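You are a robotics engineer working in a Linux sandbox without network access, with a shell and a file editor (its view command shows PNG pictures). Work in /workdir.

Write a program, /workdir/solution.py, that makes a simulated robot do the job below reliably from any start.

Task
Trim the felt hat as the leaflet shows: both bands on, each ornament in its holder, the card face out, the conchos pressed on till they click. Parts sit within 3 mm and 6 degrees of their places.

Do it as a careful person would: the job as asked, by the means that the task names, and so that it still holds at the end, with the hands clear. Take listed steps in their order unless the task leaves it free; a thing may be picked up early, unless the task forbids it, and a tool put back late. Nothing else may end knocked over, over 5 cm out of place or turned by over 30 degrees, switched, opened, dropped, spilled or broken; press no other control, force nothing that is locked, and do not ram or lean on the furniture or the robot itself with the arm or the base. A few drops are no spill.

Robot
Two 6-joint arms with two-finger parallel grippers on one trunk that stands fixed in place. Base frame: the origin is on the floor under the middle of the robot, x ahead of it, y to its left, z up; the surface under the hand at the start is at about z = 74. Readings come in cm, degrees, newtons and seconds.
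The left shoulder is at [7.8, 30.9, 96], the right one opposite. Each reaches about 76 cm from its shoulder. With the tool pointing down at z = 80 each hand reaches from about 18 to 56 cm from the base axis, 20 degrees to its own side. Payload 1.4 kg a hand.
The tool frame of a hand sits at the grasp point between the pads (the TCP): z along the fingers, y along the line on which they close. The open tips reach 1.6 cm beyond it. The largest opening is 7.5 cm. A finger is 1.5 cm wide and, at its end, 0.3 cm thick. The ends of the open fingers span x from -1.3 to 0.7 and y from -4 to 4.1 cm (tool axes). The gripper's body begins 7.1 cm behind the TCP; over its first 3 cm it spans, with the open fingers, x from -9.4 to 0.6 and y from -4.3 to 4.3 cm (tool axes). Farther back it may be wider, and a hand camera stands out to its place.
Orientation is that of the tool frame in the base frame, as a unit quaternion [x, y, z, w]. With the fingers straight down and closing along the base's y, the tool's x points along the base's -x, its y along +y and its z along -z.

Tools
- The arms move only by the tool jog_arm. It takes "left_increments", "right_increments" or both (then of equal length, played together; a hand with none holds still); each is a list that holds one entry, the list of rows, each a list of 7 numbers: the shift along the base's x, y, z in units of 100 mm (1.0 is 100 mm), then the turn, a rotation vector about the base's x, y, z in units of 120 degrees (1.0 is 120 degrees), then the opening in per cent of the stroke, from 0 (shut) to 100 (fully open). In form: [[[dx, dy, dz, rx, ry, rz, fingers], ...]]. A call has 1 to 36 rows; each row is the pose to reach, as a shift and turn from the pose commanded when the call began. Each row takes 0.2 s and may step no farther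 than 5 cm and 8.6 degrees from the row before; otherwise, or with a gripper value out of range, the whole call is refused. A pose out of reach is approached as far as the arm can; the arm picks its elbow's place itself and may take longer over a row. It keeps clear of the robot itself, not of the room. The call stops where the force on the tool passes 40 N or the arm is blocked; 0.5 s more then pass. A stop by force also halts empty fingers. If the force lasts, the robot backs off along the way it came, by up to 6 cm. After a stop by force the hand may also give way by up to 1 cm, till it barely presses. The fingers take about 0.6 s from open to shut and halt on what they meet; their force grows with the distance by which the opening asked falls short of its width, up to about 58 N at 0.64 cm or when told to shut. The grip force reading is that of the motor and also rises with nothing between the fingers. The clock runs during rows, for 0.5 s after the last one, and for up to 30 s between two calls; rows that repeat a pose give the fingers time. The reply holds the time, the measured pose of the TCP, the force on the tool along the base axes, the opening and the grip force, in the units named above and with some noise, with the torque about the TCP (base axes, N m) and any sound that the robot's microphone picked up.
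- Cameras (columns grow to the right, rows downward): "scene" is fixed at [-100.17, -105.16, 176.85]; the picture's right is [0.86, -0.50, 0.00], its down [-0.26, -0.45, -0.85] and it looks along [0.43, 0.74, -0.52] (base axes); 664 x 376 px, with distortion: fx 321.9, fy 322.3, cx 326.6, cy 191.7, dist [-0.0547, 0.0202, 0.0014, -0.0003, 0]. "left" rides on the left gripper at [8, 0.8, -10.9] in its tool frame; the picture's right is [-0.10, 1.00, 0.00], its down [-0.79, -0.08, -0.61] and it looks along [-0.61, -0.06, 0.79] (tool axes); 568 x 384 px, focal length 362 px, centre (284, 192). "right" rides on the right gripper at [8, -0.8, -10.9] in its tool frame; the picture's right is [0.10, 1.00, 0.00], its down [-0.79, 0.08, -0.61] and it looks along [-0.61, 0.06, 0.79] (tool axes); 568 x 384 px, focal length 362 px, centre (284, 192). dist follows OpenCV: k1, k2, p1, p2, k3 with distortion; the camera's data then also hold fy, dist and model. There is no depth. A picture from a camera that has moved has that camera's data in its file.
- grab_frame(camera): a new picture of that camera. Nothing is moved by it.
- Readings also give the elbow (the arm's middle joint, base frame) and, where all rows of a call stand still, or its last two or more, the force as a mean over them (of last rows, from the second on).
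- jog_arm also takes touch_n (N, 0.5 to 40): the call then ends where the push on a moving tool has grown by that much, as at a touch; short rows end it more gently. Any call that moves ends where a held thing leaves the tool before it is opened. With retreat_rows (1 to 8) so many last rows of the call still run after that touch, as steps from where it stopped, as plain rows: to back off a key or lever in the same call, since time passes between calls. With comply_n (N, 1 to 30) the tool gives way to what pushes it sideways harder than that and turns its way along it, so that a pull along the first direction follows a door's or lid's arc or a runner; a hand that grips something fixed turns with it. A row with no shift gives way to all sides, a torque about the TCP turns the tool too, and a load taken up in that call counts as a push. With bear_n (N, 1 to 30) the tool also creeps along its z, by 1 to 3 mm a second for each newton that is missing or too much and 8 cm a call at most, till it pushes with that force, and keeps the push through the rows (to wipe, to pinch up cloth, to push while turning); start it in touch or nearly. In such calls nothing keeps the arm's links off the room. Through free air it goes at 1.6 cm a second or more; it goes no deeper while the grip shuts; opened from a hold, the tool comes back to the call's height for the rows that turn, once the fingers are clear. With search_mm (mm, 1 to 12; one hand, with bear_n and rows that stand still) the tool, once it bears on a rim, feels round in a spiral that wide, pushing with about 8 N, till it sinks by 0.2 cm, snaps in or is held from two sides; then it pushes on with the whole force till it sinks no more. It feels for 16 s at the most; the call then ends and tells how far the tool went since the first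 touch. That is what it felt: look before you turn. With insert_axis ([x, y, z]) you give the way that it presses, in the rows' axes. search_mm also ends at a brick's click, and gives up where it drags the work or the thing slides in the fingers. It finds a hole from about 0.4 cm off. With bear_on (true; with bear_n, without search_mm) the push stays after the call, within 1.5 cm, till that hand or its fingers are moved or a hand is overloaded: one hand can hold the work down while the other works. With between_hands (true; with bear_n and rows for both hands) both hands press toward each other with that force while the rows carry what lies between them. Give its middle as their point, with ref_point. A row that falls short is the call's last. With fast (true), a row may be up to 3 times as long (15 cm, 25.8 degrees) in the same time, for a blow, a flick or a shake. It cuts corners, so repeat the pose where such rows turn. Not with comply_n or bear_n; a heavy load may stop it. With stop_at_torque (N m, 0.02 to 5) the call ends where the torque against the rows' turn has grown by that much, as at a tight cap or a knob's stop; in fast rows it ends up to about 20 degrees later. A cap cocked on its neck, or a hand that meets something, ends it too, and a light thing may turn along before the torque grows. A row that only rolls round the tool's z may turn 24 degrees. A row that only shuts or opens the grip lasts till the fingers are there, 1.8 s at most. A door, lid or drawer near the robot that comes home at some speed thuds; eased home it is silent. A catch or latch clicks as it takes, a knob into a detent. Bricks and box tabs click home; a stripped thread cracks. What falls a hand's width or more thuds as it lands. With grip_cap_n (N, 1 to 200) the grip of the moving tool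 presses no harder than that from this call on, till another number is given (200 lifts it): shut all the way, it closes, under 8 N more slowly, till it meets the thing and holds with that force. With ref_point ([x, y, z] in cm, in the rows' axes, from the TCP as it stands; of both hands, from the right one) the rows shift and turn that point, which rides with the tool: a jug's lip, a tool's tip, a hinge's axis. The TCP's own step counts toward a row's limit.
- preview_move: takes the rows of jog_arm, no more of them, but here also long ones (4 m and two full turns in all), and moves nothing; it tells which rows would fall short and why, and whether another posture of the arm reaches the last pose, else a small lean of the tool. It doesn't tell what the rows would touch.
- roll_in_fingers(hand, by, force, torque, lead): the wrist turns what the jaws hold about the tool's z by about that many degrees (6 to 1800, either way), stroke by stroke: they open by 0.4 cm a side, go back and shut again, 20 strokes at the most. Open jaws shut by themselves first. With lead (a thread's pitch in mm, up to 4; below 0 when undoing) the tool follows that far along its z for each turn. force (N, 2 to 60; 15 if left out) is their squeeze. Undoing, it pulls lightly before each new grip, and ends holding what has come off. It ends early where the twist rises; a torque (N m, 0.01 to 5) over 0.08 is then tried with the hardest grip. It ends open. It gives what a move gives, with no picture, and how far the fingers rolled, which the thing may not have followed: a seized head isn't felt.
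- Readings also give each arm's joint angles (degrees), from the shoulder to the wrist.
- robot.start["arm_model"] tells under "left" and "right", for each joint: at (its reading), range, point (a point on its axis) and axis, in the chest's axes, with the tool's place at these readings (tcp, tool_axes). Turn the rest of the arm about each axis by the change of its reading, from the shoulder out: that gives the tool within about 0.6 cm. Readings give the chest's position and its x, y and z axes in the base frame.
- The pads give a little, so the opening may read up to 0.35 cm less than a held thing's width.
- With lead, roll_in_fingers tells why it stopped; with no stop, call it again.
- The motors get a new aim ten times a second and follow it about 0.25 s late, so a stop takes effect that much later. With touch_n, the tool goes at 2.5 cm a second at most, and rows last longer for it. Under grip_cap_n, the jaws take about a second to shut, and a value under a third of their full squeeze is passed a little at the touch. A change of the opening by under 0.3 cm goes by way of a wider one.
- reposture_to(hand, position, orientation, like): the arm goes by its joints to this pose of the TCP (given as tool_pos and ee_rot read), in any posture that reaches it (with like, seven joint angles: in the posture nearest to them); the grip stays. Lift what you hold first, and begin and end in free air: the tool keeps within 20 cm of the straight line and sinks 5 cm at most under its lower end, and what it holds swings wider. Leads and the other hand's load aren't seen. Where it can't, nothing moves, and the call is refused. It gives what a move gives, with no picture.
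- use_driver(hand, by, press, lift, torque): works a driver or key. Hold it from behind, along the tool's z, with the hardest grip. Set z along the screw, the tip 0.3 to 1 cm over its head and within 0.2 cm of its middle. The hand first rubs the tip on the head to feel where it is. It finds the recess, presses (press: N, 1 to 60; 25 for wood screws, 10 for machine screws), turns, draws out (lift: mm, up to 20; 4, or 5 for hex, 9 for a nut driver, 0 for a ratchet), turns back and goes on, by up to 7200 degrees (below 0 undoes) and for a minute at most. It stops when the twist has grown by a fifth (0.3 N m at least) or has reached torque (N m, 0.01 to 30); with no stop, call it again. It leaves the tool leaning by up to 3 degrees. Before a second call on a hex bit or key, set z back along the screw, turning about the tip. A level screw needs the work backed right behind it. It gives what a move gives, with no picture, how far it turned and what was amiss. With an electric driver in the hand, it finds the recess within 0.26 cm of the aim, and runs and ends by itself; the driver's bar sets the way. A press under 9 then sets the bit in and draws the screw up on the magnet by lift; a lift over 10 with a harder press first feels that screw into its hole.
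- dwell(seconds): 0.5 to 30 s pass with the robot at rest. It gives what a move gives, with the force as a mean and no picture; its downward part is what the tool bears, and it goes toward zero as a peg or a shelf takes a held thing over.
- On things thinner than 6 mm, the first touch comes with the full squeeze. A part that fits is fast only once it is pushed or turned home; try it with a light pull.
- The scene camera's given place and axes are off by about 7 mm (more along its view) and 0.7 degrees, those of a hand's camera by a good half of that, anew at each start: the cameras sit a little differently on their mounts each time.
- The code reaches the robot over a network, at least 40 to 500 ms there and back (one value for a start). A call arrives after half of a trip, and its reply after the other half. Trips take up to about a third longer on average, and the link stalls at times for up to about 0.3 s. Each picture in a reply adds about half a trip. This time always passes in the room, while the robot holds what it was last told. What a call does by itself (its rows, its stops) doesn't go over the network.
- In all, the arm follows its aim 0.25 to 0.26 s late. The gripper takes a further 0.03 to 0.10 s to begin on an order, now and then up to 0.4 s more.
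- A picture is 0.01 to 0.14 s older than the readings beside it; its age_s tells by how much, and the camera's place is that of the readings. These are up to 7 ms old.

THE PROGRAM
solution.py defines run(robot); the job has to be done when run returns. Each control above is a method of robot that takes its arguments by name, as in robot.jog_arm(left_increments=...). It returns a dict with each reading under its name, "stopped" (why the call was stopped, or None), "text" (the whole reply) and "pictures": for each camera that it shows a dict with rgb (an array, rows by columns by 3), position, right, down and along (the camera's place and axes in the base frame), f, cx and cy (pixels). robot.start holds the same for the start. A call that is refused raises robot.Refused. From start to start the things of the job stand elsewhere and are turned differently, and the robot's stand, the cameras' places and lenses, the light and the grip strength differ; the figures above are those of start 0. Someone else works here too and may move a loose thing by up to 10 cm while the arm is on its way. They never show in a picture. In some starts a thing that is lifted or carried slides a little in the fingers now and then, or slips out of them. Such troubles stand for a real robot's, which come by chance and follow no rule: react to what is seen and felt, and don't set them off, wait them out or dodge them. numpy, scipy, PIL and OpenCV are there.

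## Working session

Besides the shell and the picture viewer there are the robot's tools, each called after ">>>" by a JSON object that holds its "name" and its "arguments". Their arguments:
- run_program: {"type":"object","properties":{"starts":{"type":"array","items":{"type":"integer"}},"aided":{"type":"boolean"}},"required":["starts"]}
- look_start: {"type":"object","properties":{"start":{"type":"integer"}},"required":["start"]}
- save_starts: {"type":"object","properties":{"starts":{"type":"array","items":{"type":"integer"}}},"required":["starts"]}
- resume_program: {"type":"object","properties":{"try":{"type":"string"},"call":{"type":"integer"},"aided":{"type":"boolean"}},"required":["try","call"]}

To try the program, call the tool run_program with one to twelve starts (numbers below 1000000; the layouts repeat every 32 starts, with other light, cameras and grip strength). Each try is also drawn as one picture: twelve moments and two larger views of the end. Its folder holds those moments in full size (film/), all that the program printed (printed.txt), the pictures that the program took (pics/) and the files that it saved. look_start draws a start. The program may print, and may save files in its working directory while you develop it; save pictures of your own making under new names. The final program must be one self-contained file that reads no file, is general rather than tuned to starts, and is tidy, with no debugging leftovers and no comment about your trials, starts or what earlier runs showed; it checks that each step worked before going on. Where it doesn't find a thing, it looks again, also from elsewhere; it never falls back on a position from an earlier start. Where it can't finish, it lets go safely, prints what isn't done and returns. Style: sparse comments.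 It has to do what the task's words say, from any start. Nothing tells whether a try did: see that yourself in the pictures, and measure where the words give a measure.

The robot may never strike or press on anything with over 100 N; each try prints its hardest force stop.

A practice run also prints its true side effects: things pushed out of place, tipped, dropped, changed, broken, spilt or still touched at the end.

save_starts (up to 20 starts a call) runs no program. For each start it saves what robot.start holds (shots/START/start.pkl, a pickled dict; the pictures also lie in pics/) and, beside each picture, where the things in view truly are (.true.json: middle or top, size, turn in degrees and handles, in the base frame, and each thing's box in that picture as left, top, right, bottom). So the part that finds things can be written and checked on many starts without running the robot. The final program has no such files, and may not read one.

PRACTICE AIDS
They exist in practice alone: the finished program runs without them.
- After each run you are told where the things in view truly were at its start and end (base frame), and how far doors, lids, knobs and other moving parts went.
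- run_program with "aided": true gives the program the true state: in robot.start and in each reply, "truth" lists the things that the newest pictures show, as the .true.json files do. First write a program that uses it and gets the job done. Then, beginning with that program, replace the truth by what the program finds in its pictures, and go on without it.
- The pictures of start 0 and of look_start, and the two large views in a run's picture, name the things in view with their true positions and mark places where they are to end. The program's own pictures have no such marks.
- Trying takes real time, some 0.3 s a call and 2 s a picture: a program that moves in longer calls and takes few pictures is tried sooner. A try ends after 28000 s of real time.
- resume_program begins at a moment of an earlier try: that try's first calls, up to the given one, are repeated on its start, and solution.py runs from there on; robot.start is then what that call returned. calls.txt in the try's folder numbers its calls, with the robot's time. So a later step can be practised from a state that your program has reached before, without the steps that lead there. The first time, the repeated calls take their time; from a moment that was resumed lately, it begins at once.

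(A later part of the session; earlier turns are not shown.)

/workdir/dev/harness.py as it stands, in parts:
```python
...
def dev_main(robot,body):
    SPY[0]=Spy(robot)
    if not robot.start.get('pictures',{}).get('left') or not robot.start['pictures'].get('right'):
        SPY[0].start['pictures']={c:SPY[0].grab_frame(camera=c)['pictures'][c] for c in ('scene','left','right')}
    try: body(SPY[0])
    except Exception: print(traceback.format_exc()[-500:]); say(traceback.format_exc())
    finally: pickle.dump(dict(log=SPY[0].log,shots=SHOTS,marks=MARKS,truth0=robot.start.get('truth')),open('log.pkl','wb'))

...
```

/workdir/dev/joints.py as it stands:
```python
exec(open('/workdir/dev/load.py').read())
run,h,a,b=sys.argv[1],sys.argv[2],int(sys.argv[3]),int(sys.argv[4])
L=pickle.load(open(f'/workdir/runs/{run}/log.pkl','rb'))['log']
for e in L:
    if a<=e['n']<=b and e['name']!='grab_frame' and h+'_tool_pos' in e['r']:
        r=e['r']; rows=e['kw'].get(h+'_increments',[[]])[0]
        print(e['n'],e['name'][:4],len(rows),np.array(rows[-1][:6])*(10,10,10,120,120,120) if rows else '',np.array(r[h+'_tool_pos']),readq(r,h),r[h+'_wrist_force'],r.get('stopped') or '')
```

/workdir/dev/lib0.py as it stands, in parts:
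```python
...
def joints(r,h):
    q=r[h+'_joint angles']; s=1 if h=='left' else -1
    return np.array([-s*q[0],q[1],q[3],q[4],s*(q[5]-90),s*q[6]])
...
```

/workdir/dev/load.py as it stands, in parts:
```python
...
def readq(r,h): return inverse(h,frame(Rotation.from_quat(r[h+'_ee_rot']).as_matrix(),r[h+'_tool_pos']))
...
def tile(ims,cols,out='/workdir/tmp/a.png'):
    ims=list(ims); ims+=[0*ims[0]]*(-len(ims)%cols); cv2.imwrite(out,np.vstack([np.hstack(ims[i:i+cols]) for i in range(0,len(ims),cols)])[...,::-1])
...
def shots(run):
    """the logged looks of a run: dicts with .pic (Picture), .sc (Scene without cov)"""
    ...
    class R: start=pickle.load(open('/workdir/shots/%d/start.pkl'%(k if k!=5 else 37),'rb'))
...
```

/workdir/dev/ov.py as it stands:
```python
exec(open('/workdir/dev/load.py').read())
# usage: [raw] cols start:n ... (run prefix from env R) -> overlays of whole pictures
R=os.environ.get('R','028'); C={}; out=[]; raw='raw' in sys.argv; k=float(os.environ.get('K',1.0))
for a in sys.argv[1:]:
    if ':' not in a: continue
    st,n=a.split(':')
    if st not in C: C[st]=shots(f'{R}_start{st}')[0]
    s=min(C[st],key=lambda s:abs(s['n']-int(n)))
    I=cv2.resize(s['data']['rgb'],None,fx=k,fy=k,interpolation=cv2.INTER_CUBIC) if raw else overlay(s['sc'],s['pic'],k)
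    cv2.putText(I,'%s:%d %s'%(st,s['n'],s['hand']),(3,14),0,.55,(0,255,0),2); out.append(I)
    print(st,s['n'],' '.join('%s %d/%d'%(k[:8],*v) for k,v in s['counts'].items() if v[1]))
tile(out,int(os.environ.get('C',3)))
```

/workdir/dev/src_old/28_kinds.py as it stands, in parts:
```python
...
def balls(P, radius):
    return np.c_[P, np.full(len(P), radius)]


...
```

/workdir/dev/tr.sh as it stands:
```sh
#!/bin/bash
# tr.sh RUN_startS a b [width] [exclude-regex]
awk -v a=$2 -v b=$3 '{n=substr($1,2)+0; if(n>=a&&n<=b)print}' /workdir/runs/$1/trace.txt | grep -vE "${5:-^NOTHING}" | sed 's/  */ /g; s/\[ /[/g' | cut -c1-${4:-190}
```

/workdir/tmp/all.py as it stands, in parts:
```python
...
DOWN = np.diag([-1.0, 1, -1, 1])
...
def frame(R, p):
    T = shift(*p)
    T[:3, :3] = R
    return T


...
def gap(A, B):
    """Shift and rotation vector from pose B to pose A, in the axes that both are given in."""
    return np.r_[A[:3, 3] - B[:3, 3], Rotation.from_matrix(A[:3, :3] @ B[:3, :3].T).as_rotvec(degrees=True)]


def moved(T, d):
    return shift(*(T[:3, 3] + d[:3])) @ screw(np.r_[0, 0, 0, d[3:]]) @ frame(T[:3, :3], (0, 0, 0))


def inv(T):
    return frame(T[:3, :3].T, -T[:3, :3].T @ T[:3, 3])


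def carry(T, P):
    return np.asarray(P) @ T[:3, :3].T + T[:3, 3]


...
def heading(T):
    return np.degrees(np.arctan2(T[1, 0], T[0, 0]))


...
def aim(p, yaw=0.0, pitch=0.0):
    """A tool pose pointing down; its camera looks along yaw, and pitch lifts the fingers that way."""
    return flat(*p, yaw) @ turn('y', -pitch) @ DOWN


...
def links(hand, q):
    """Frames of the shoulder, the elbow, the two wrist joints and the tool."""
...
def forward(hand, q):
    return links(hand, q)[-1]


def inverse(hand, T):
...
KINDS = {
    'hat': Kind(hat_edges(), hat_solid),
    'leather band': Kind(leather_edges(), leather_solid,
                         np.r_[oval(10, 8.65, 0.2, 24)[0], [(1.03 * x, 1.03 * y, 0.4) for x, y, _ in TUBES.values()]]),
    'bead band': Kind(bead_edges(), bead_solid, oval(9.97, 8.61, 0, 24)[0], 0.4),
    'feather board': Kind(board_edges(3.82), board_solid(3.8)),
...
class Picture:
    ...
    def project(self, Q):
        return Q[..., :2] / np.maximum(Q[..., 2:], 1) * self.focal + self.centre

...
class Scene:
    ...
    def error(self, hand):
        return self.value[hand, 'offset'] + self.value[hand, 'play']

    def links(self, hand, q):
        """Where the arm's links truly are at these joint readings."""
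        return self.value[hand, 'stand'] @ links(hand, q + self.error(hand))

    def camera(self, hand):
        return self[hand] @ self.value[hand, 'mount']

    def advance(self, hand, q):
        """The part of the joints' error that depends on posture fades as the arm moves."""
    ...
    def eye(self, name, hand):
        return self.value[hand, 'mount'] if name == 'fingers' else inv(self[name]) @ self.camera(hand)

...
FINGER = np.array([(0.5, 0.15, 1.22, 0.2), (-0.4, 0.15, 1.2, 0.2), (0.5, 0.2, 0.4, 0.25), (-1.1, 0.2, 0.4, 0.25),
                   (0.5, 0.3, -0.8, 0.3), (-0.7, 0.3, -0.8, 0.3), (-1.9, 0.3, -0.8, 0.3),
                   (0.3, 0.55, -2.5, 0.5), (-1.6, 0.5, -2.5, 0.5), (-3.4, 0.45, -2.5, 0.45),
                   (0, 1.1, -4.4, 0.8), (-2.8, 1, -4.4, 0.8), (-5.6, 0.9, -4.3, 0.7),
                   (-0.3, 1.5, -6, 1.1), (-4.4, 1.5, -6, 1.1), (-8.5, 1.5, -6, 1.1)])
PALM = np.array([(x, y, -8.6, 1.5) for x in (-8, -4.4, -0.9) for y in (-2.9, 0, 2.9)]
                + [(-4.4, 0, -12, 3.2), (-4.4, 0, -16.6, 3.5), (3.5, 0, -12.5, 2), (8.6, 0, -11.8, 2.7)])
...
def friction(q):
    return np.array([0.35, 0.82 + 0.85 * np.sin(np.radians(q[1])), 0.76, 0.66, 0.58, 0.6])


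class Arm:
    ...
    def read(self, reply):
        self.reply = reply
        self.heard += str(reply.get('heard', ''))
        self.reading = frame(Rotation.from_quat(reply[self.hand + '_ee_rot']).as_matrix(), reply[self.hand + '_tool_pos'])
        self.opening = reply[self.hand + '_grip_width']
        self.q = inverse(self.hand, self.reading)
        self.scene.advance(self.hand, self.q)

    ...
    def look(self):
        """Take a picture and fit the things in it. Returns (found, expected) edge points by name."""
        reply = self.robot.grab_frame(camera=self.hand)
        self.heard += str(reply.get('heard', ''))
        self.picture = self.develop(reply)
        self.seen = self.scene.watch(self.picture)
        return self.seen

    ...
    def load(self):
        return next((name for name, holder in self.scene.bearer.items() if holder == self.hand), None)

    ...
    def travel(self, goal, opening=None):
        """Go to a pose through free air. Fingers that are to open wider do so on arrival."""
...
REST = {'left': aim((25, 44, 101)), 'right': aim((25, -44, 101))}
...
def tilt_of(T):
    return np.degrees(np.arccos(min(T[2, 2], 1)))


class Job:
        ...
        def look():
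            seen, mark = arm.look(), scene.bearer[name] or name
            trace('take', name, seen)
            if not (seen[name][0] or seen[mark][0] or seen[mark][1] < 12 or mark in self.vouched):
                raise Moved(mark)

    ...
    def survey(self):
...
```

```bash
cd /workdir; export OMP_NUM_THREADS=1; python3 dev/joints.py 040_start285 left 383 400; python3 dev/rows.py 040_start285 left 392 2; dev/tr.sh 040_start285 360 392 200; cat dev/rows.py; cat dev/mock.py
```

```text
383 jog_ 2 [0. 0. 0. 0. 0. 0.] [21.98 35.   76.42] [  3.17  38.39 124.6   45.89   9.88 -16.83] [-1.9, -0.3, 4.1] 
384 jog_ 2 [0. 0. 0. 0. 0. 0.] [21.98 35.01 76.41] [  3.19  38.41 124.6   45.87   9.89 -16.85] [-2.2, 0.2, 3.7] 
385 jog_ 6 [ 1.07  0.11  3.91  0.13 -2.35 -0.11] [22.47 35.05 79.39] [  3.13  32.29 124.09  51.37  10.   -16.82] [0.8, -0.4, -2.2] 
389 jog_ 0  [22.49 35.05 79.4 ] [  3.13  32.3  124.03  51.42  10.   -16.81] [0.2, -0.5, -3.5] 
392 jog_ 21 [  3.67 -19.92  -2.38  -1.77   0.76  40.5 ] [27.67 16.03 78.34] [-15.14  39.18 111.85  49.76 -18.77  36.42] [-3.3, 5.1, 5.0] 
394 jog_ 10 [-1.32  0.18 -2.83  0.35  1.9  -0.08] [28.06 15.71 76.1 ] [-15.11  42.33 112.47  44.39 -19.51  36.96] [1.9, 4.8, 8.0] 
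395 jog_ 2 [0. 0. 0. 0. 0. 0.] [27.89 15.23 76.14] [-15.39  42.65 112.49  44.26 -20.93  37.27] [4.3, 5.3, 9.9] 
396 jog_ 7 [ 3.07 -0.33  6.08 -2.69 -5.49  2.27] [27.84 15.33 80.07] [-15.21  36.46 111.79  51.59 -20.95  37.14] [0.5, 0.4, -3.0] 
398 jog_ 20 [ -3.17  28.94  20.6   12.45 -26.48 -26.39] [ 25.12  43.6  100.64] [ 29.49  -0.46  99.04  80.86   0.74 -30.18] [-0.6, -1.8, -3.0] 
start [22.49 35.05 79.4 ] [  3.13  32.3  124.03  51.42  10.   -16.81] 2.27
0 [22.9 35.5 80.6] [  4.  30. 123.  54.  11. -17.]
2 [23.  35.6 83.1] [  4.  26. 122.  59.  11. -18.]
4 [22.5 35.3 83.8] [  4.  25. 122.  61.  10. -17.]
6 [23.7 32.4 82.1] [  0.  29. 120.  59.   5.  -9.]
8 [24.4 29.6 81. ] [ -3.  31. 119.  57.   1.  -1.]
10 [25.  26.8 80. ] [ -6.  33. 117.  55.  -3.   6.]
12 [25.5 23.9 79.1] [ -8.  35. 116.  54.  -7.  14.]
14 [25.9 21.  78.3] [-11.  38. 115.  52. -12.  22.]
16 [26.1 18.  77.6] [-14.  40. 114.  50. -16.  29.]
18 [26.2 15.1 77. ] [-17.  42. 113.  48. -20.  37.]
20 [26.2 15.1 77. ] [-17.  42. 113.  48. -20.  37.]
end [27.67, 16.03, 78.34] [-15.14  39.18 111.85  49.76 -18.77  36.42] [-3.3, 5.1, 5.0] 5.5 None
[372 420s] fetch concho 1 2.50 left 30.00
[375 451s] take concho 1 feather 78/79 concho 20/20
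[379 455s] take concho 1 feather 66/66 concho 22/26
[384 461s] grip concho 1 2.27 [-0.03 0.01 0.12 -0.2 -0.6 -0.07]
[386 463s] refit concho 1 (25.00 21) [-0.07 -0.03 -0.02 -0.09 0.15 -0.05]
[391 465s] relay concho 1 0.89 left [26. 16. 74.]
exec(open('/workdir/dev/load.py').read())
run,h,n=sys.argv[1],sys.argv[2],int(sys.argv[3]); st=int(sys.argv[4]) if len(sys.argv)>4 else 1
L=pickle.load(open(f'/workdir/runs/{run}/log.pkl','rb'))['log']
for e in L:
    if e['n']==n:
        T0=frame(Rotation.from_quat(last[h+'_ee_rot']).as_matrix(),last[h+'_tool_pos']); print('start',T0[:3,3],inverse(h,T0),last[h+'_grip_width'])
        for k,r in enumerate(e['kw'][h+'_increments'][0]):
            T=moved(T0,np.array(r[:6])*(10,10,10,120,120,120))
            if k%st==0: print(k,np.round(T[:3,3],1),None if inverse(h,T) is None else np.round(inverse(h,T)))
        print('end',e['r'][h+'_tool_pos'],readq(e['r'],h),e['r'][h+'_wrist_force'],e['r']['time']-last['time'],e['r'].get('stopped'))
    if h+'_tool_pos' in e['r']: last=e['r']
"""blind planning test: perfect arms, truth scene"""
exec(open('/workdir/dev/load.py').read())
import traceback
V=len(sys.argv)>2 and sys.argv[2]=='v'
OUT=[]
def trace(tag,*a):
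    if 'not to be found' in str(a): return
    if tag=='FAILED':
        m='FAILED %s: %s'%(a[0],a[1])+(' @'+'>'.join('%s:%d'%(f.name,f.lineno) for f in traceback.extract_tb(a[1].__traceback__)[1:]) if V else '')
    elif tag=='plan' and a[0] in RACKS: m='%s %.1f'%(a[0],a[1])+('(y%.0f t%.0f z%.1f tw%d sp%d l%.0f)'%a[2:8] if V or a[1]>3 else '')
    elif tag=='plan': m='%s %s %.1f'%(a[0][:4],a[1][0],min(a[-1]))
    elif tag=='fetch': m='c%s %s %.1f t%.0f'%(a[0][-1],a[2][0],a[1],a[3])
    elif tag=='relay': m='relay %.1f'%a[1]
    elif tag=='plan drag': m='DRAG c%s %s %.1f %s t%.0f'%(a[0][-1],a[1][0],min(a[2]),np.round(a[3][:2]),a[4])+str(a[5])
    elif tag=='twist': m='twist %.0f %s'%(a[0][5],np.round(a[1]).tolist())
    elif tag=='push hat': m='pushhat %s %s'%(a[0][0],np.round(a[1][:2]))
    else: return
    if m not in OUT or tag!='FAILED': OUT.append(m)
Job.misfit=lambda *a:0
tru=tc=lambda *a: None
class Rob:
    Refused=Failed
    def __init__(s,start): s.start=start
CLOCK=[0]; DBG={}
_r=Arm.route
def route(self,goal,opening):
    DBG.clear(); e=self.joints_for(goal); DBG.update(hand=self.hand,q=self.q,e=e,p=self.tool[:3,3],g=goal[:3,3],room=None if e is None else self.clearance([self.q,e],opening,self.cargo())); return _r(self,goal,opening)
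Arm.route=route
def play(self,poses,opening=None,**o):
    self.asked=self.asked if opening is None else opening; CLOCK[0]+=len(poses)*.2+.8
    self.opening=self.asked if self.asked>0 else W[0]; self.heard+='snap'
Arm.play=play
_f=Arm.follow
def follow(self,path,pace=1.,free=True,strain=0):
    _f(self,path,pace,False); self.q=np.array(path[-1]); self.scene.joints[self.hand]=self.q
    assert slack(self.q)>-1,self.q
def drag(self,poses,push): self.follow([self.joints_for(T) for T in poses])
Arm.drag=drag; Arm.follow=follow; Arm.allows=lambda s,T,o=0: True
def look(self):
    CLOCK[0]+=1.5; self.seen={n:(50,50) for n in self.scene.bearer}; return self.seen
Arm.look=look; W=[0]
_t=Job.take
def take(self,arm,name,grasp,above,opening,width): W[0]=width; return _t(self,arm,name,grasp,above,opening,width)
class Tip:
    def __init__(s,*a): s.pixel=s.belief=np.zeros(2)
    def update(s,p): pass
    def score(s,p): return np.zeros(2)
Job.take=take; Scene.track=lambda *a:(50,50)
Job.find=lambda self,name,*a,**k: None; Job.inspect_concho=lambda *a:None; Job.find_studs=lambda s:None; Job.find_concho=lambda *a:(_ for _ in ()).throw(Hopeless('not to be found'))
LAY=pickle.load(open('/workdir/tmp/layouts.pkl','rb'))
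def layout(n):
    tr,C=LAY[n%32]
    if TRUE['leaflet'] not in tr:
        a,b=tr[TRUE['feather board']]['centre'],tr[TRUE['pick board']]['centre']
        tr[TRUE['leaflet']]=dict(centre=[(a[0]+b[0])/2+35,(a[1]+b[1])/2,87],yaw=-90)
    return tr,C
def make(n):
    tr,C=layout(n); job=Job(Rob(pickle.load(open(f'/workdir/shots/{37 if n==5 else n}/start.pkl','rb')))); sc=job.scene
    def survey():
        for m in ('hat','feather board','pick board','leather band','bead band'): sc.put(m,truepose(m,tr))
        if TRUE['leaflet'] in tr: sc.put('leaflet',truepose('leaflet',tr))
        for m,(b,x) in RACKS.items(): sc.put(m,shift(x,11.78,.8),LYING,b)
        for m,c in zip(CONCHOS,C):
            T=shift(*c['centre'][:2],c['foot_top_z'][0])
            if c['tilt']>5: T=job.concho_rests(np.array(c['centre'])+(0,0,20),np.array([0,0,-1.]))[-1]
            sc.put(m,T)
    job.survey=survey; return job
def advance(job,upto):
    """the scene as it is before a step, without moving"""
    sc=job.scene; job.survey(); sc.put('hat',flat(*sc['hat'][:3,3],-90) if abs(heading(sc['hat'])+90)>9 else sc['hat'])
    for m in ('leather band','bead band')+ORDER:
        if m==upto: break
        if m in CONCHOS: sc.put(m,shift(*STUDS[CONCHOS.index(m)],0.6),LYING,'hat')
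        else: sc.put(m,SEATS[m][1],LYING,SEATS[m][0])
        job.done.append(m)
    for h,a in job.arms.items(): a.q=a.joints_for(REST[h]); sc.joints[h]=a.q
if __name__=='__main__':
  for n in eval(sys.argv[1]):
    job=make(n); CLOCK[0]=0; t0=time.time(); OUT.clear()
    try: job.trim()
    except Exception: print(traceback.format_exc()[-300:])
    print(n,'clock %d cpu %d |'%(CLOCK[0],time.time()-t0),', '.join(OUT),flush=True)
```

```bash
cd /workdir; export OMP_NUM_THREADS=1; R=040 C=3 K=0.9 python3 dev/ov.py 285:386 285:393 285:397; python3 - <<'E'
import pickle
L=pickle.load(open('/workdir/runs/040_start285/log.pkl','rb'))['log']
for e in L:
    if 385<=e['n']<=396: print(e['n'],e['name'],e['r'].get('time'),[ (t['name'][:9],t['centre'],t['yaw']) for t in e['r'].get('truth',[]) if 'board' in t['name'] or 'concho' in t['name']], e['r'].get('text','')[:200] if e['name']=='preview_move' else '')
E
```

```text
285 386 feather  72/73
285 393 feather  0/8 leather  0/66 bead ban 0/22 hat 0/16
285 397 feather  0/10 leather  0/80 bead ban 0/26 hat 0/25 concho 1 23/28
385 jog_arm 463.4 [('silver co', [22.5, 35.0, 78.2], -93.0), ('feather b', [31.5, 32.6, 75.9], -94.0), ('hat pick ', [29.9, -30.0, 75.5], -88.0)] 
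386 grab_frame None [('silver co', [22.5, 35.0, 78.2], -93.0), ('feather b', [31.5, 32.6, 75.9], -94.0), ('hat pick ', [29.9, -30.0, 75.5], -88.0)] 
387 preview_move None [('silver co', [22.5, 35.0, 78.2], -93.0), ('feather b', [31.5, 32.6, 75.9], -94.0), ('hat pick ', [29.9, -30.0, 75.5], -88.0)] every row is in reach
388 preview_move None [('silver co', [22.5, 35.0, 78.2], -93.0), ('feather b', [31.5, 32.6, 75.9], -94.0), ('hat pick ', [29.9, -30.0, 75.5], -88.0)] every row is in reach
389 jog_arm 465.9 [('silver co', [22.6, 35.0, 78.2], -93.0), ('feather b', [31.5, 32.6, 75.9], -94.0), ('hat pick ', [29.9, -30.0, 75.5], -88.0)] 
390 preview_move None [('silver co', [22.6, 35.0, 78.2], -93.0), ('feather b', [31.5, 32.6, 75.9], -94.0), ('hat pick ', [29.9, -30.0, 75.5], -88.0)] every row is in reach
391 preview_move None [('silver co', [22.6, 35.0, 78.2], -93.0), ('feather b', [31.5, 32.6, 75.9], -94.0), ('hat pick ', [29.9, -30.0, 75.5], -88.0)] every row is in reach
392 jog_arm 471.4 [('silver co', [28.0, 16.4, 77.2], -51.0), ('feather b', [32.6, 29.4, 75.9], -102.0), ('hat pick ', [29.9, -30.0, 75.5], -88.0)] 
393 grab_frame None [('silver co', [28.0, 16.3, 77.2], -51.0), ('feather b', [32.6, 29.4, 75.9], -102.0), ('hat pick ', [29.9, -30.0, 75.5], -88.0)] 
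394 jog_arm 475.3 [('silver co', [28.5, 16.0, 75.0], -50.0), ('feather b', [32.6, 29.3, 76.2], -102.0), ('hat pick ', [29.9, -30.0, 75.5], -88.0)] 
395 jog_arm 476.7 [('silver co', [28.5, 16.0, 74.5], -50.0), ('feather b', [32.5, 29.1, 75.9], -104.0), ('hat pick ', [29.8, -30.4, 75.5], -89.0)] 
396 jog_arm 478.9 [('silver co', [28.5, 16.0, 74.5], -50.0), ('feather b', [32.5, 29.1, 75.9], -104.0), ('hat pick ', [29.8, -30.4, 75.5], -89.0)] 
```

View /workdir/tmp/a.png

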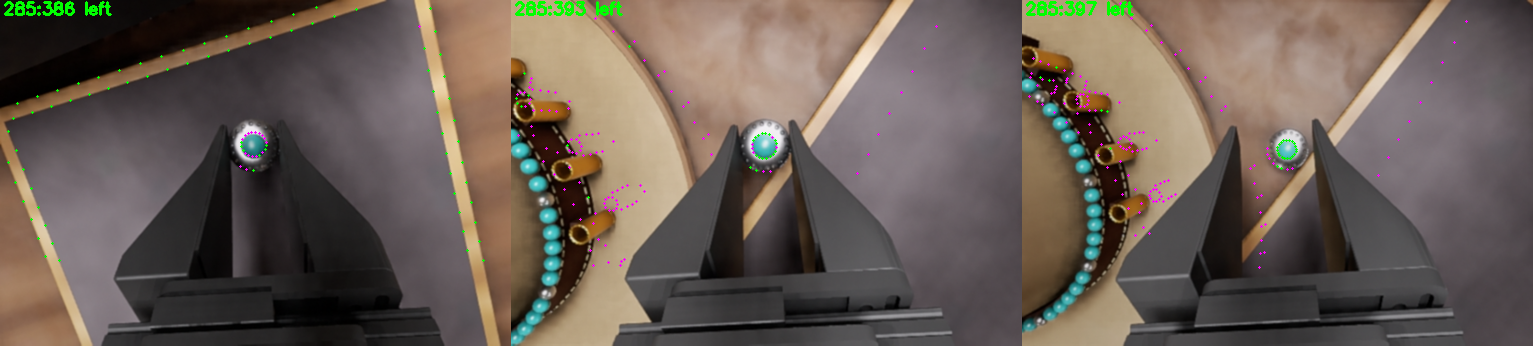

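```bash
cd /workdir; export OMP_NUM_THREADS=1; python3 - <<'E'
exec(open('/workdir/dev/load.py').read())
S=shots('040_start285')[0]
for n in (386,393,397):
    s=min(S,key=lambda s:abs(s['n']-n)); sc=s['sc']
    print(n,sc['left'][:3,3],sc['concho 1'][:3,3],sc['feather board'][:3,3],heading(sc['feather board']),sc['hat'][:3,3],sc.error('left'),sc.value['left','stand'][:3,3],tilt_of(sc['left']@DOWN),heading(sc['left']@DOWN))
a=min(S,key=lambda s:abs(s['n']-386)); b=min(S,key=lambda s:abs(s['n']-393)); sc=a['sc']
for k in np.linspace(0,1,8):
    q=a['q']*(1-k)+b['q']*k; T=sc.links('left',q)
    finger = FINGER + (0, 1.1, 0, 0); balls = np.vstack([finger, finger * (1, -1, 1, 1), PALM]); P=carry(T[-1],balls[:,:3])
    print(T[-1][:3,3],T[2][:3,3],{m[:6]:round((KINDS[m].solid(carry(inv(sc[m]),P))-balls[:,3]).min(),1) for m in ('feather board','teal','flower','pheasant','hat')})
E
cat runs/040_start285/calls.txt | sed -n 390,396p | cut -c1-200; ls runs/040_start285/film
```

```text
386 [22.36 35.47 79.6 ] [22.07 35.55 77.8 ] [31.1  33.13 73.99] -93.49198722483266 [38.63  1.89 74.  ] [ 0.27  0.09 -0.04  0.9  -0.77  0.7 ] [ 0.45  0.79 -0.08] 29.909669337852524 -14.947548629274767
393 [27.54 16.68 78.68] [27.4  16.54 76.85] [31.1  33.13 73.99] -93.49204917968035 [38.63  1.89 74.  ] [ 0.31  0.07  0.03  1.26 -0.66  0.66] [ 0.45  0.79 -0.08] 28.950858283517153 25.80083701938512
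397 [27.64 15.89 80.43] [27.89 16.13 74.  ] [31.08 33.09 73.99] -93.48798448996467 [38.61  1.85 74.  ] [ 0.26  0.08  0.05  1.31 -0.83  0.68] [ 0.42  0.75 -0.07] 29.893286332158443 26.138501704629256
[22.36 35.47 79.6 ] [37.56 32.46 98.33] {'feathe': np.float64(3.3), 'teal': np.float64(8.3), 'flower': np.float64(6.3), 'pheasa': np.float64(5.9), 'hat': np.float64(13.4)}
[23.32 33.   79.11] [38.26 31.03 98.28] {'feathe': np.float64(2.8), 'teal': np.float64(6.8), 'flower': np.float64(5.5), 'pheasa': np.float64(5.4), 'hat': np.float64(11.7)}
[24.23 30.42 78.72] [38.89 29.55 98.24] {'feathe': np.float64(2.4), 'teal': np.float64(5.5), 'flower': np.float64(4.8), 'pheasa': np.float64(5.3), 'hat': np.float64(10.2)}
[25.08 27.76 78.44] [39.44 28.01 98.19] {'feathe': np.float64(2.1), 'teal': np.float64(4.2), 'flower': np.float64(4.0), 'pheasa': np.float64(5.5), 'hat': np.float64(8.6)}
[25.86 25.02 78.3 ] [39.91 26.43 98.14] {'feathe': np.float64(2.0), 'teal': np.float64(3.0), 'flower': np.float64(3.7), 'pheasa': np.float64(6.0), 'hat': np.float64(7.2)}
[26.57 22.23 78.28] [40.29 24.79 98.08] {'feathe': np.float64(2.0), 'teal': np.float64(2.2), 'flower': np.float64(3.7), 'pheasa': np.float64(6.8), 'hat': np.float64(6.0)}
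[27.18 19.41 78.38] [40.59 23.11 98.03] {'feathe': np.float64(2.1), 'teal': np.float64(1.7), 'flower': np.float64(4.2), 'pheasa': np.float64(7.9), 'hat': np.float64(4.4)}
[27.69 16.59 78.61] [40.79 21.4  97.96] {'feathe': np.float64(2.9), 'teal': np.float64(1.3), 'flower': np.float64(5.3), 'pheasa': np.float64(9.2), 'hat': np.float64(2.8)}
390 466.2 s preview_move
391 466.4 s preview_move
392 471.4 s jog_arm
393 471.7 s grab_frame
394 475.3 s jog_arm
395 476.7 s jog_arm
396 478.9 s jog_arm
00_0s.png
01_60s.png
02_138s.png
03_196s.png
04_289s.png
05_399s.png
06_615s.png
07_844s.png
08_1092s.png
09_1278s.png
10_1491s.png
11_1692s.png
```

```bash
cd /workdir; cat dev/build.sh; ls dev; cat dev/harness.py 2>/dev/null | head -90
```

```text
#!/bin/bash
# build.sh NAME: dev build with harness + dev/NAME.py ; build.sh final: clean build
cd /workdir
if [ "$1" = final ]; then cat dev/src/[0-9]*.py | grep -v '^ *trace(' > solution.py; else cat dev/src/[0-9]*.py dev/harness.py dev/$1.py > solution.py; fi
python3 -m py_compile solution.py && wc -l solution.py
b1.py
ba.py
batch.py
build.sh
c1.py
cal.py
calls.py
dims.py
e1.py
e10.py
e11.py
e2.py
e3.py
e30.py
e31.py
e4.py
e5.py
e6.py
e7.py
e8.py
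e9.py
ed.py
em.py
f1.py
f2.py
full.py
g1.py
g2.py
g3.py
h1.py
harness.py
hat.py
held.py
hist.py
ins.py
j1.py
j2.py
j3.py
j4.py
j5.py
j6.py
j7.py
j8.py
joints.py
jumps.py
k.py
k1.py
l1.py
lag.py
lag2.py
layouts.py
leaf.py
lib0.py
lint.py
load.py
m2.py
m3.py
mock.py
ov.py
p1.py
p2.py
p3.py
r1.py
r2.py
r3.py
rim0.py
rim1.py
rim2.py
rim3.py
rim4.py
rows.py
src
src_025
src_028
src_033
src_035
src_039
src_040
src_ctx5
src_old
stat.py
t1.py
t2.py
t3.py
t4.py
t5.py
t6.py
t7.py
tip.py
tips.py
tr.sh
v1.py
v2.py
v3.py
v4.py
zoom.py

# ======== dev harness (not part of the final program)
import pickle, traceback, zlib, base64, time
np.set_printoptions(precision=2,suppress=True,linewidth=200)
TRUE={'hat':'western felt hat','leather band':'leather hat band','bead band':'turquoise bead hat band','feather board':'feather board','pick board':'hat pick board','leaflet':'hat trimming leaflet',
 'pheasant':'barred pheasant feather','teal':'teal feather','red':'red feather','flower':'dried button flower','star':'star hat pick','heart':'heart hat pick','daisy':'daisy hat pick','card':'small playing card'}
class Spy:
    def __init__(s,robot):
        s.r=robot; s.start=dict(robot.start); s.Refused=robot.Refused; s.log=[]; s.truth={}; s.n=0; s.scene=None; s.note(robot.start); s.t=0
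    def note(s,r):
        for t in r.get('truth',[]): s.truth[t['name'] if 'concho' not in t['name'] else s.ckey(t)]=t
    def ckey(s,t):
        near=[k for k,u in s.truth.items() if isinstance(k,tuple) and np.linalg.norm(np.subtract(u['centre'],t['centre']))<1.5]
        if near: return near[0]
        return ('concho',len(s.truth)+s.n*100)
    def __getattr__(s,name):
        def call(**kw):
            r=getattr(s.r,name)(**kw); s.n+=1; s.note(r); s.t=r.get('time',s.t)
            s.log.append(dict(n=s.n,name=name,kw=kw,r={k:v for k,v in r.items() if k!='pictures'}))
            if name!='preview_move' and (r.get('stopped') or 'sound' in r.get('text','') or 'short' in r.get('text','')): say('CALL',[l[:150] for l in r['text'].splitlines() if not l.startswith(('left_','right_','chest','time','truth'))])
            return r
        return call
SPY=[None]; SHOTS=[]; MARKS={}
TF=open('trace.txt','w')
def say(*a): print('[%d %ds]'%(SPY[0].n,SPY[0].t),*a,flush=True,file=TF)
_look=Arm.look
def look(self):
    out=_look(self); p=self.picture
    SHOTS.append(dict(n=SPY[0].n,hand=self.hand,q=p.q,opening=p.opening,scene=self.scene.copy().__dict__,counts=out,truth=SPY[0].log[-1]['r'].get('truth')))
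    SHOTS[-1]['t']=SPY[0].t
    SHOTS[-1]['scene']['cov']=SHOTS[-1]['scene']['cov'].astype(np.float32)
    return out
Arm.look=look
def cnt(r,*names): return ' '.join('%s %d/%d'%(k[:7],*v) for k,v in (r or {}).items() if v[1] and (not names or k in names))
def tru(n):
    t=SPY[0].truth.get(TRUE.get(n,n)); return t and (t['centre'],t['yaw'],t['tilt'],t['foot_top_z'])
def truepose(n):
    t=SPY[0].truth[TRUE[n]]; T=flat(*t['centre'][:2],{'leather band':t['centre'][2]-1.4,'bead band':t['centre'][2]}.get(n,74),t['yaw'])
    return T@shift(y=0.45) if n=='leather band' else T
def dev_main(robot,body):
    SPY[0]=Spy(robot)
    if not robot.start.get('pictures',{}).get('left') or not robot.start['pictures'].get('right'):
        SPY[0].start['pictures']={c:SPY[0].grab_frame(camera=c)['pictures'][c] for c in ('scene','left','right')}
    try: body(SPY[0])
    except Exception: print(traceback.format_exc()[-500:]); say(traceback.format_exc())
    finally: pickle.dump(dict(log=SPY[0].log,shots=SHOTS,marks=MARKS,truth0=robot.start.get('truth')),open('log.pkl','wb'))

def setup(robot):
    sc=Scene(); A={h:Arm(robot,sc,h) for h in HANDS}
    for h in HANDS: sc.track('fingers',A[h].picture)
    for n in ('feather board','pick board','hat','leather band','bead band'): sc.put(n,truepose(n),(.05,.05,.02,.03,.03,.4))
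    for n in ('leather band','bead band'):
        if np.hypot(*(sc[n]-sc['hat'])[:2,3])<3: sc.put(n,SEATS[n][1]@turn('z',heading(sc[n])-heading(sc['hat'])),(.1,.1,.03,.1,.1,1),'hat')
    for n,(b,x) in RACKS.items(): sc.put(n,shift(x,11.78,.8),(.06,.06,.02,2.5,2.5,4),b)
    for h,b in (('left','feather board'),('right','pick board')):
        c=carry(sc[b],(0,-4,0))
        for dx,dy,z,yaw in ((-1,0,99,0),(0,4,96,-55),(0,-4,96,55)):
            A[h].travel(aim((c[0]+dx,c[1]+dy,z),yaw),7.5); r=A[h].look(); sc.track('fingers',A[h].picture)
    if TRUE['leaflet'] in SPY[0].truth: sc.put('leaflet',truepose('leaflet'),(.1,.1,.02,.03,.03,.6))
    return sc,A
def where(n,ref='leather band'):
    t=SPY[0].truth[TRUE[n]]; return carry(inv(truepose(ref)),t['centre']),t['yaw']-SPY[0].truth[TRUE[ref]]['yaw'],t['tilt'],t['foot_top_z'][0]

def fmt(x,name=None):
    if isinstance(x,dict): return cnt(x,name,'leather band','hat','feather board','pick board')
    if isinstance(x,(float,np.floating)): return '%.2f'%x
    if isinstance(x,(tuple,list)): return '('+' '.join(fmt(y) for y in x)+')'
    return str(x)
def trace(tag,*a):
    name=a[0] if a and isinstance(a[0],str) else None
    try: extra=where(name) if name in RACKS and TRUE[name] in SPY[0].truth else (tru(name),) if name in TRUE and tru(name) else ()
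    except Exception: extra=()
    say(tag,*[fmt(x,name) for x in a],*(['|'] if extra else []),*map(fmt,extra))
    if tag=='FAILED': print(SPY[0].n,int(SPY[0].t),tag,*a,flush=True)
def tc(point,ref=None):
    C=[t for k,t in SPY[0].truth.items() if isinstance(k,tuple)]
    if not C: return None
    t=min(C,key=lambda t:np.linalg.norm(np.array(t['centre'])-point)); c=np.array(t['centre'])
    return (carry(inv(truepose(ref)),c) if ref and TRUE[ref] in SPY[0].truth else c),t['tilt']
def setup_job(robot):
    job=Job(robot); job.scene,job.arms=setup(robot); return job

Job.misfit=lambda self,name: gap(inv(self.seat(name)) @ self.scene[name], np.eye(4))
```

```bash
cd /workdir; cat dev/full.py; cat > dev/w1.py <<'E'
def body(robot):
    job=Job(robot); sc=job.scene; L,R=job.arms['left'],job.arms['right']
    job.survey()
    R.travel(REST['right'])
    R.travel(aim((36,-22,108),90,60))
    for yaw,pitch in ((-30,0),(60,0),(-120,0),(-30,-30),(15,-30),(-30,30)):
        L.travel(aim((36,10,97),yaw,pitch),2.3)
        sc.advance('left',L.q)
        R.look()
def run(robot): dev_main(robot,body)
E
dev/build.sh w1
```

```text
def body(r):
    job=Job(r)
    try: job.trim()
    finally: print('not done',[(n,str(job.troubles.get(n))) for n in ('leather band','bead band',*ORDER) if n not in job.done],int(SPY[0].t))
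def run(robot): dev_main(robot,body)
2315 solution.py
```

>>> {"name": "run_program", "arguments": {"starts": [285], "aided": true}}

```text
start 285: the program ran to its end; ended at 113 s after 27 calls; force stops 0; side effects: none; picture: runs/041_start285/film.png
truly, at the start (base frame, cm): western felt hat middle [38.9, 1.1, 79.6], turned -91.0 degrees; leather hat band middle [27.8, 32.5, 76.2], turned -94.0 degrees; turquoise bead hat band middle [25.4, -30.1, 76.0], turned -88.0 degrees; barred pheasant feather middle [43.3, 34.7, 82.6], turned -93.0 degrees; teal feather middle [42.9, 23.1, 82.0], turned -94.0 degrees; red feather middle [43.7, 40.5, 81.4], turned -93.0 degrees; star hat pick middle [42.1, -38.1, 78.7], turned -88.0 degrees; heart hat pick middle [41.7, -26.5, 78.5], turned -88.0 degrees; daisy hat pick middle [41.9, -32.3, 78.6], turned -88.0 degrees; small playing card middle [41.3, -20.9, 77.8], turned -88.0 degrees; silver concho middle [28.3, 32.5, 75.3], turned -94.0 degrees; hat pick board middle [29.9, -30.0, 75.5], turned -88.0 degrees; feather board middle [31.5, 32.6, 75.9], turned -94.0 degrees
truly, at the end (base frame, cm): western felt hat middle [38.9, 1.1, 79.6], turned -91.0 degrees; leather hat band middle [27.8, 32.5, 76.2], turned -94.0 degrees; turquoise bead hat band middle [25.4, -30.1, 76.0], turned -88.0 degrees; barred pheasant feather middle [43.3, 34.7, 82.6], turned -93.0 degrees; teal feather middle [42.9, 23.1, 82.0], turned -94.0 degrees; dried button flower middle [43.0, 28.9, 80.3], turned -93.0 degrees; star hat pick middle [42.1, -38.1, 78.7], turned -88.0 degrees; heart hat pick middle [41.7, -26.5, 78.5], turned -88.0 degrees; daisy hat pick middle [41.9, -32.3, 78.6], turned -88.0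 degrees; small playing card middle [41.3, -20.9, 77.8], turned -88.0 degrees; silver concho middle [55.0, 32.7, 74.5], turned 75.0 degrees; silver concho middle [54.2, 27.9, 74.5], turned -107.0 degrees; feather board middle [31.5, 32.6, 75.9], turned -94.0 degrees; hat pick board middle [29.9, -30.0, 75.5], turned -88.0 degrees
Traceback (most recent call last):
  File "solution.py", line 2266, in dev_main
    try: body(SPY[0])
         ~~~~^^^^^^^^
  File "solution.py", line 2310, in body
    R.travel(aim((36,-22,108),90,60))
    ~~~~~~~~^^^^^^^^^^^^^^^^^^^^^^^^^
  File "solution.py", line 1160, in travel
    corners = self.route(goal, self.opening)
  File "solution.py", line 1127, in route
    raise Failed('a place is out of reach')
<run_path>.Failed: a place is out of reach
```

```bash
cd /workdir; export OMP_NUM_THREADS=1; python3 - <<'E'
exec(open('/workdir/dev/load.py').read())
for p,y,pi in (((36,-22,108),90,60),((30,-12,108),70,55),((28,-14,108),65,55),((30,-14,108),60,55)): print(inverse('right',aim(p,y,pi)))
for yaw,pitch in ((-30,0),(60,0),(-120,0),(-30,-30),(15,-30),(-30,30)): print(inverse('left',aim((36,14,95),yaw,pitch)))
E
sed -i 's/aim((36,-22,108),90,60)/aim((28,-14,108),65,55)/; s/aim((36,10,97)/aim((36,14,95)/; s/(-30,-30),(15,-30)/(-30,-20),(15,-20)/' dev/w1.py; dev/build.sh w1
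```

```text
[ -7.97  11.8   79.41 102.29  59.05 105.65]
[ 20.54 -22.1  111.85  47.38  38.5   33.85]
[ 18.94 -29.53 116.17  48.63  36.14  30.76]
[ 19.1  -27.53 115.74  44.6   32.44  26.42]
[-28.29  25.08  80.69  74.24  -0.    -1.71]
[-20.73  16.08  92.99  70.92  -0.    80.73]
[-35.47  15.44  93.82  70.74  -0.   -84.53]
[-28.58  60.79  32.17 117.03   0.71  -1.23]
[-17.14  48.19  55.   102.86 -15.42  28.55]
[-27.78  -2.26 115.99  36.29  -1.11  -1.92]
2315 solution.py
```

>>> {"name": "run_program", "arguments": {"starts": [285], "aided": true}}

```text
start 285: the program ran to its end; ended at 139 s after 35 calls; force stops 0; side effects: none; picture: runs/042_start285/film.png
truly, at the start (base frame, cm): western felt hat middle [38.9, 1.1, 79.6], turned -91.0 degrees; leather hat band middle [27.8, 32.5, 76.2], turned -94.0 degrees; turquoise bead hat band middle [25.4, -30.1, 76.0], turned -88.0 degrees; barred pheasant feather middle [43.3, 34.7, 82.6], turned -93.0 degrees; teal feather middle [42.9, 23.1, 82.0], turned -94.0 degrees; red feather middle [43.7, 40.5, 81.4], turned -93.0 degrees; star hat pick middle [42.1, -38.1, 78.7], turned -88.0 degrees; heart hat pick middle [41.7, -26.5, 78.5], turned -88.0 degrees; daisy hat pick middle [41.9, -32.3, 78.6], turned -88.0 degrees; small playing card middle [41.3, -20.9, 77.8], turned -88.0 degrees; silver concho middle [28.3, 32.5, 75.3], turned -94.0 degrees; hat pick board middle [29.9, -30.0, 75.5], turned -88.0 degrees; feather board middle [31.5, 32.6, 75.9], turned -94.0 degrees
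truly, at the end (base frame, cm): western felt hat middle [38.9, 1.1, 79.6], turned -91.0 degrees; leather hat band middle [27.8, 32.5, 76.2], turned -94.0 degrees; turquoise bead hat band middle [25.4, -30.1, 76.0], turned -88.0 degrees; barred pheasant feather middle [43.3, 34.7, 82.6], turned -93.0 degrees; teal feather middle [42.9, 23.1, 82.0], turned -94.0 degrees; red feather middle [43.7, 40.5, 81.4], turned -93.0 degrees; dried button flower middle [43.0, 28.9, 80.3], turned -93.0 degrees; star hat pick middle [42.1, -38.1, 78.7], turned -88.0 degrees; heart hat pick middle [41.7, -26.5, 78.5], turned -88.0 degrees; daisy hat pick middle [41.9, -32.3, 78.6], turned -88.0 degrees; small playing card middle [41.3, -20.9, 77.8], turned -88.0 degrees; silver concho middle [55.0, 32.7, 74.5], turned 75.0 degrees; silver concho middle [54.2, 27.9, 74.5], turned -107.0 degrees; feather board middle [31.5, 32.6, 75.9], turned -94.0 degrees; hat trimming leaflet middle [67.7, 0.9, 87.3], turned -84.0 degrees; hat pick board middle [29.9, -30.0, 75.5], turned -88.0 degrees
Traceback (most recent call last):
  File "solution.py", line 2266, in dev_main
    try: body(SPY[0])
         ~~~~^^^^^^^^
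  File "solution.py", line 2312, in body
    L.travel(aim((36,14,95),yaw,pitch),2.3)
    ~~~~~~~~^^^^^^^^^^^^^^^^^^^^^^^^^^^^^^^
  File "solution.py", line 1160, in travel
    corners = self.route(goal, self.opening)
  File "solution.py", line 1127, in route
    raise Failed('a place is out of reach')
<run_path>.Failed: a place is out of reach
```

```bash
cd /workdir; export OMP_NUM_THREADS=1; cat > dev/w2.py <<'E'
exec(open('/workdir/dev/load.py').read())
S=shots('042_start285')[0][-3:]; out=[]
for s in S:
    sc=s['sc']; k=1.6; I=cv2.resize(s['data']['rgb'],None,fx=k,fy=k,interpolation=cv2.INTER_CUBIC); I=(255*(I/255)**.6).astype(np.uint8)
    L=sc.links('left',sc.joints['left']); finger = FINGER + (0, 1.15, 0, 0); balls = np.vstack([finger, finger * (1, -1, 1, 1), PALM])
    P=np.r_[carry(L[-1],balls[:,:3]),np.linspace(L[2][:3,3],L[1][:3,3],6)]; r=np.r_[balls[:,3],[3.4]*6]
    if 'arm_balls' in globals(): B=arm_balls(L,2.3); P,r=B[:,:3],B[:,3]
    Q=carry(inv(sc.camera('right')),P); u=s['pic'].project(Q); M=np.zeros(I.shape[:2],np.uint8)
    for a,rr,q in zip(u,r,Q):
        if q[2]>2: cv2.circle(M,tuple(np.rint(a*k).astype(int)),int(rr*s['pic'].focal/q[2]*k),255,-1)
    I[cv2.Canny(M,50,100)>0]=(0,255,0)
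    out.append(I[:,150:750])
tile(out,3)
E
python3 dev/w2.py
```

```text
(no output)
```

View /workdir/tmp/a.png

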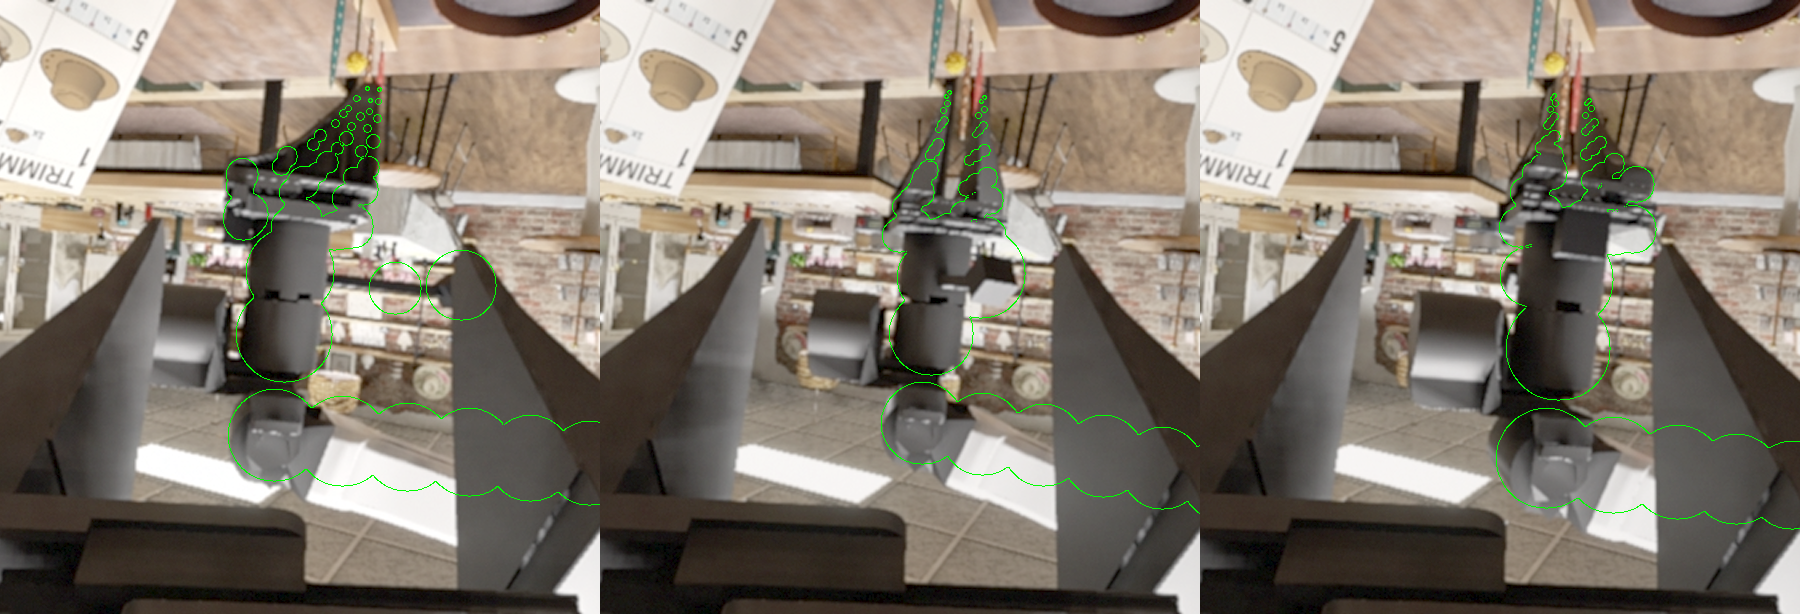

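```bash
cd /workdir; export OMP_NUM_THREADS=1; cat > dev/w3.py <<'E'
exec(open('/workdir/dev/load.py').read())
from scipy.optimize import least_squares
for run,h in (('040_start280','right'),('040_start278','left'),('040_start278','right'),('040_start257','left')):
    D=pickle.load(open(f'/workdir/runs/{run}/log.pkl','rb')); L=D['log']
    rows=[];sent=None;lastq=None;anch=[]
    # start reading from the other arm's first reply
    first=next(e for e in L if h+'_tool_pos' in e['r'])
    acc=np.eye(4); seg=[]; segs=[]
    for e in L:
        r=e['r']
        if e['name']=='reposture_to' and e['kw']['hand']==h:
            segs.append(seg); seg=[]; acc=np.eye(4); anch.append((e['n'],frame(Rotation.from_quat(e['kw']['orientation']).as_matrix(),e['kw']['position'])))
        if e['name']=='jog_arm' and h+'_increments' in e['kw']:
            acc=moved(acc,np.array(e['kw'][h+'_increments'][0][-1][:6])*(10,10,10,120,120,120)); q=readq(r,h)
            if lastq is not None and not r.get('stopped'): seg.append((acc,q,q-lastq,e['n']))
            lastq=q
    segs.append(seg)
    for i,seg in enumerate(segs):
        if len(seg)<40: continue
        a,q,_,_=seg[0]; T=forward(h,q); T0=frame(a[:3,:3].T@T[:3,:3],T[:3,3]-a[:3,3])
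        def res(d):
            B=moved(T0,d); out=[]
            for a,q,dq,n in seg:
                c=inverse(h,frame(a[:3,:3]@B[:3,:3],a[:3,3]+B[:3,3]))
                out.append(np.full(6,3.) if c is None else (c-q-friction(q)*np.sign(dq))*(abs(dq)>.4))
            return np.ravel(out)
        d=least_squares(res,np.r_[-.5,0,0,0,0,0],loss='soft_l1',f_scale=.3).x; B=moved(T0,d); R=res(d).reshape(-1,6)
        print(run,h,i,len(seg),'cmd0',B[:3,3],gap(B,DOWN)[3:],'| vs anchor' if i else '| vs first read',gap(B,anch[i-1][1] if i else forward(h,readq(first['r'],h))))
        for lo,hi in ((20,36),(36,45),(45,60),(60,140)):
            m=np.array([lo<s[1][2]<=hi for s in seg])
            if m.any(): print('   fold',lo,hi,m.sum(),R[m].mean(0),R[m].std(0))
E
python3 dev/w3.py
```

```text
040_start280 right 0 698 cmd0 [ 24.31 -48.62  99.5 ] [-0.49  0.23 -0.45] | vs first read [ 0.03  0.08  0.01 -0.03 -0.    0.13]
   fold 20 36 12 [ 0.01  0.1  -0.76  0.47 -0.07 -0.01] [0.04 1.51 1.31 0.99 0.33 0.04]
   fold 36 45 8 [ 0.11 -0.33  0.03 -0.07 -0.08 -0.07] [0.24 0.34 1.22 0.41 0.17 0.11]
   fold 45 60 11 [ 0.02 -0.26 -0.1   0.   -0.07  0.03] [0.05 0.64 0.46 0.3  0.14 0.13]
   fold 60 140 667 [ 0.02  0.01 -0.01 -0.15 -0.03 -0.01] [0.14 0.43 0.27 0.62 0.24 0.18]
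040_start280 right 1 134 cmd0 [ 52.42 -58.77  81.82] [-20.   -17.33 -86.07] | vs anchor [-0.04 -0.04 -0.09  0.13 -0.   -0.03]
   fold 20 36 10 [-0.   -0.68  0.03 -0.04  0.09 -0.02] [0.01 1.96 0.94 0.44 0.21 0.08]
   fold 36 45 17 [ 0.05  0.06 -0.42  0.28  0.1   0.06] [0.16 0.67 0.82 0.56 0.28 0.29]
   fold 45 60 15 [-0.02 -0.11 -0.05 -0.15  0.07  0.01] [0.05 0.47 1.   0.58 0.15 0.03]
   fold 60 140 92 [ 0.   -0.03 -0.   -0.04  0.06 -0.02] [0.14 0.28 0.31 0.43 0.29 0.19]
040_start278 left 0 274 cmd0 [ 27.34  44.96 102.25] [0.68 0.28 0.77] | vs first read [ 0.37 15.18  3.45  0.6  -3.85  0.86]
   fold 20 36 4 [-0.02  0.35  0.02 -0.01  0.03 -0.28] [0.1  0.64 0.09 0.18 0.21 0.52]
   fold 36 45 43 [-0.02  0.09 -0.06 -0.08  0.01  0.  ] [0.11 0.57 0.69 0.42 0.17 0.27]
   fold 45 60 90 [ 0.   -0.03 -0.08 -0.04  0.01 -0.02] [0.17 0.5  0.62 0.41 0.25 0.19]
   fold 60 140 137 [ 0.02  0.02 -0.08 -0.06 -0.06  0.01] [0.19 0.66 0.43 0.43 0.63 0.22]
040_start278 right 0 293 cmd0 [ 25.27 -47.82  99.25] [-0.61  0.37 -0.6 ] | vs first read [ 0.04 -0.03 -0.04 -0.15  0.03 -0.03]
   fold 20 36 20 [-0.    0.15 -0.65  0.32 -0.02 -0.01] [0.01 1.1  1.31 0.85 0.05 0.03]
   fold 36 45 20 [-0.03 -0.3  -0.01 -0.19 -0.02  0.  ] [0.06 0.24 0.47 0.37 0.1  0.12]
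   fold 45 60 56 [-0.01 -0.03  0.01 -0.11  0.    0.08] [0.05 0.51 0.52 0.39 0.15 0.34]
   fold 60 140 197 [ 0.02 -0.03 -0.06 -0.06 -0.03 -0.01] [0.15 0.33 0.28 0.27 0.23 0.16]
040_start257 left 0 356 cmd0 [ 25.96  46.99 102.62] [0.34 0.26 0.58] | vs first read [-1.06 17.12  3.72  0.71 -3.75  0.92]
   fold 20 36 20 [-0.07  0.19  0.17  0.    0.    0.03] [0.31 0.76 0.92 0.45 0.34 0.25]
   fold 36 45 50 [ 0.01 -0.03 -0.01  0.08 -0.02 -0.04] [0.04 0.51 0.69 0.64 0.17 0.23]
   fold 45 60 166 [-0.02 -0.05 -0.05 -0.05 -0.03  0.02] [0.19 0.32 0.49 0.56 0.26 0.19]
   fold 60 140 120 [-0.01  0.2  -0.15 -0.11 -0.02  0.  ] [0.19 0.79 0.41 0.79 0.45 0.31]
```

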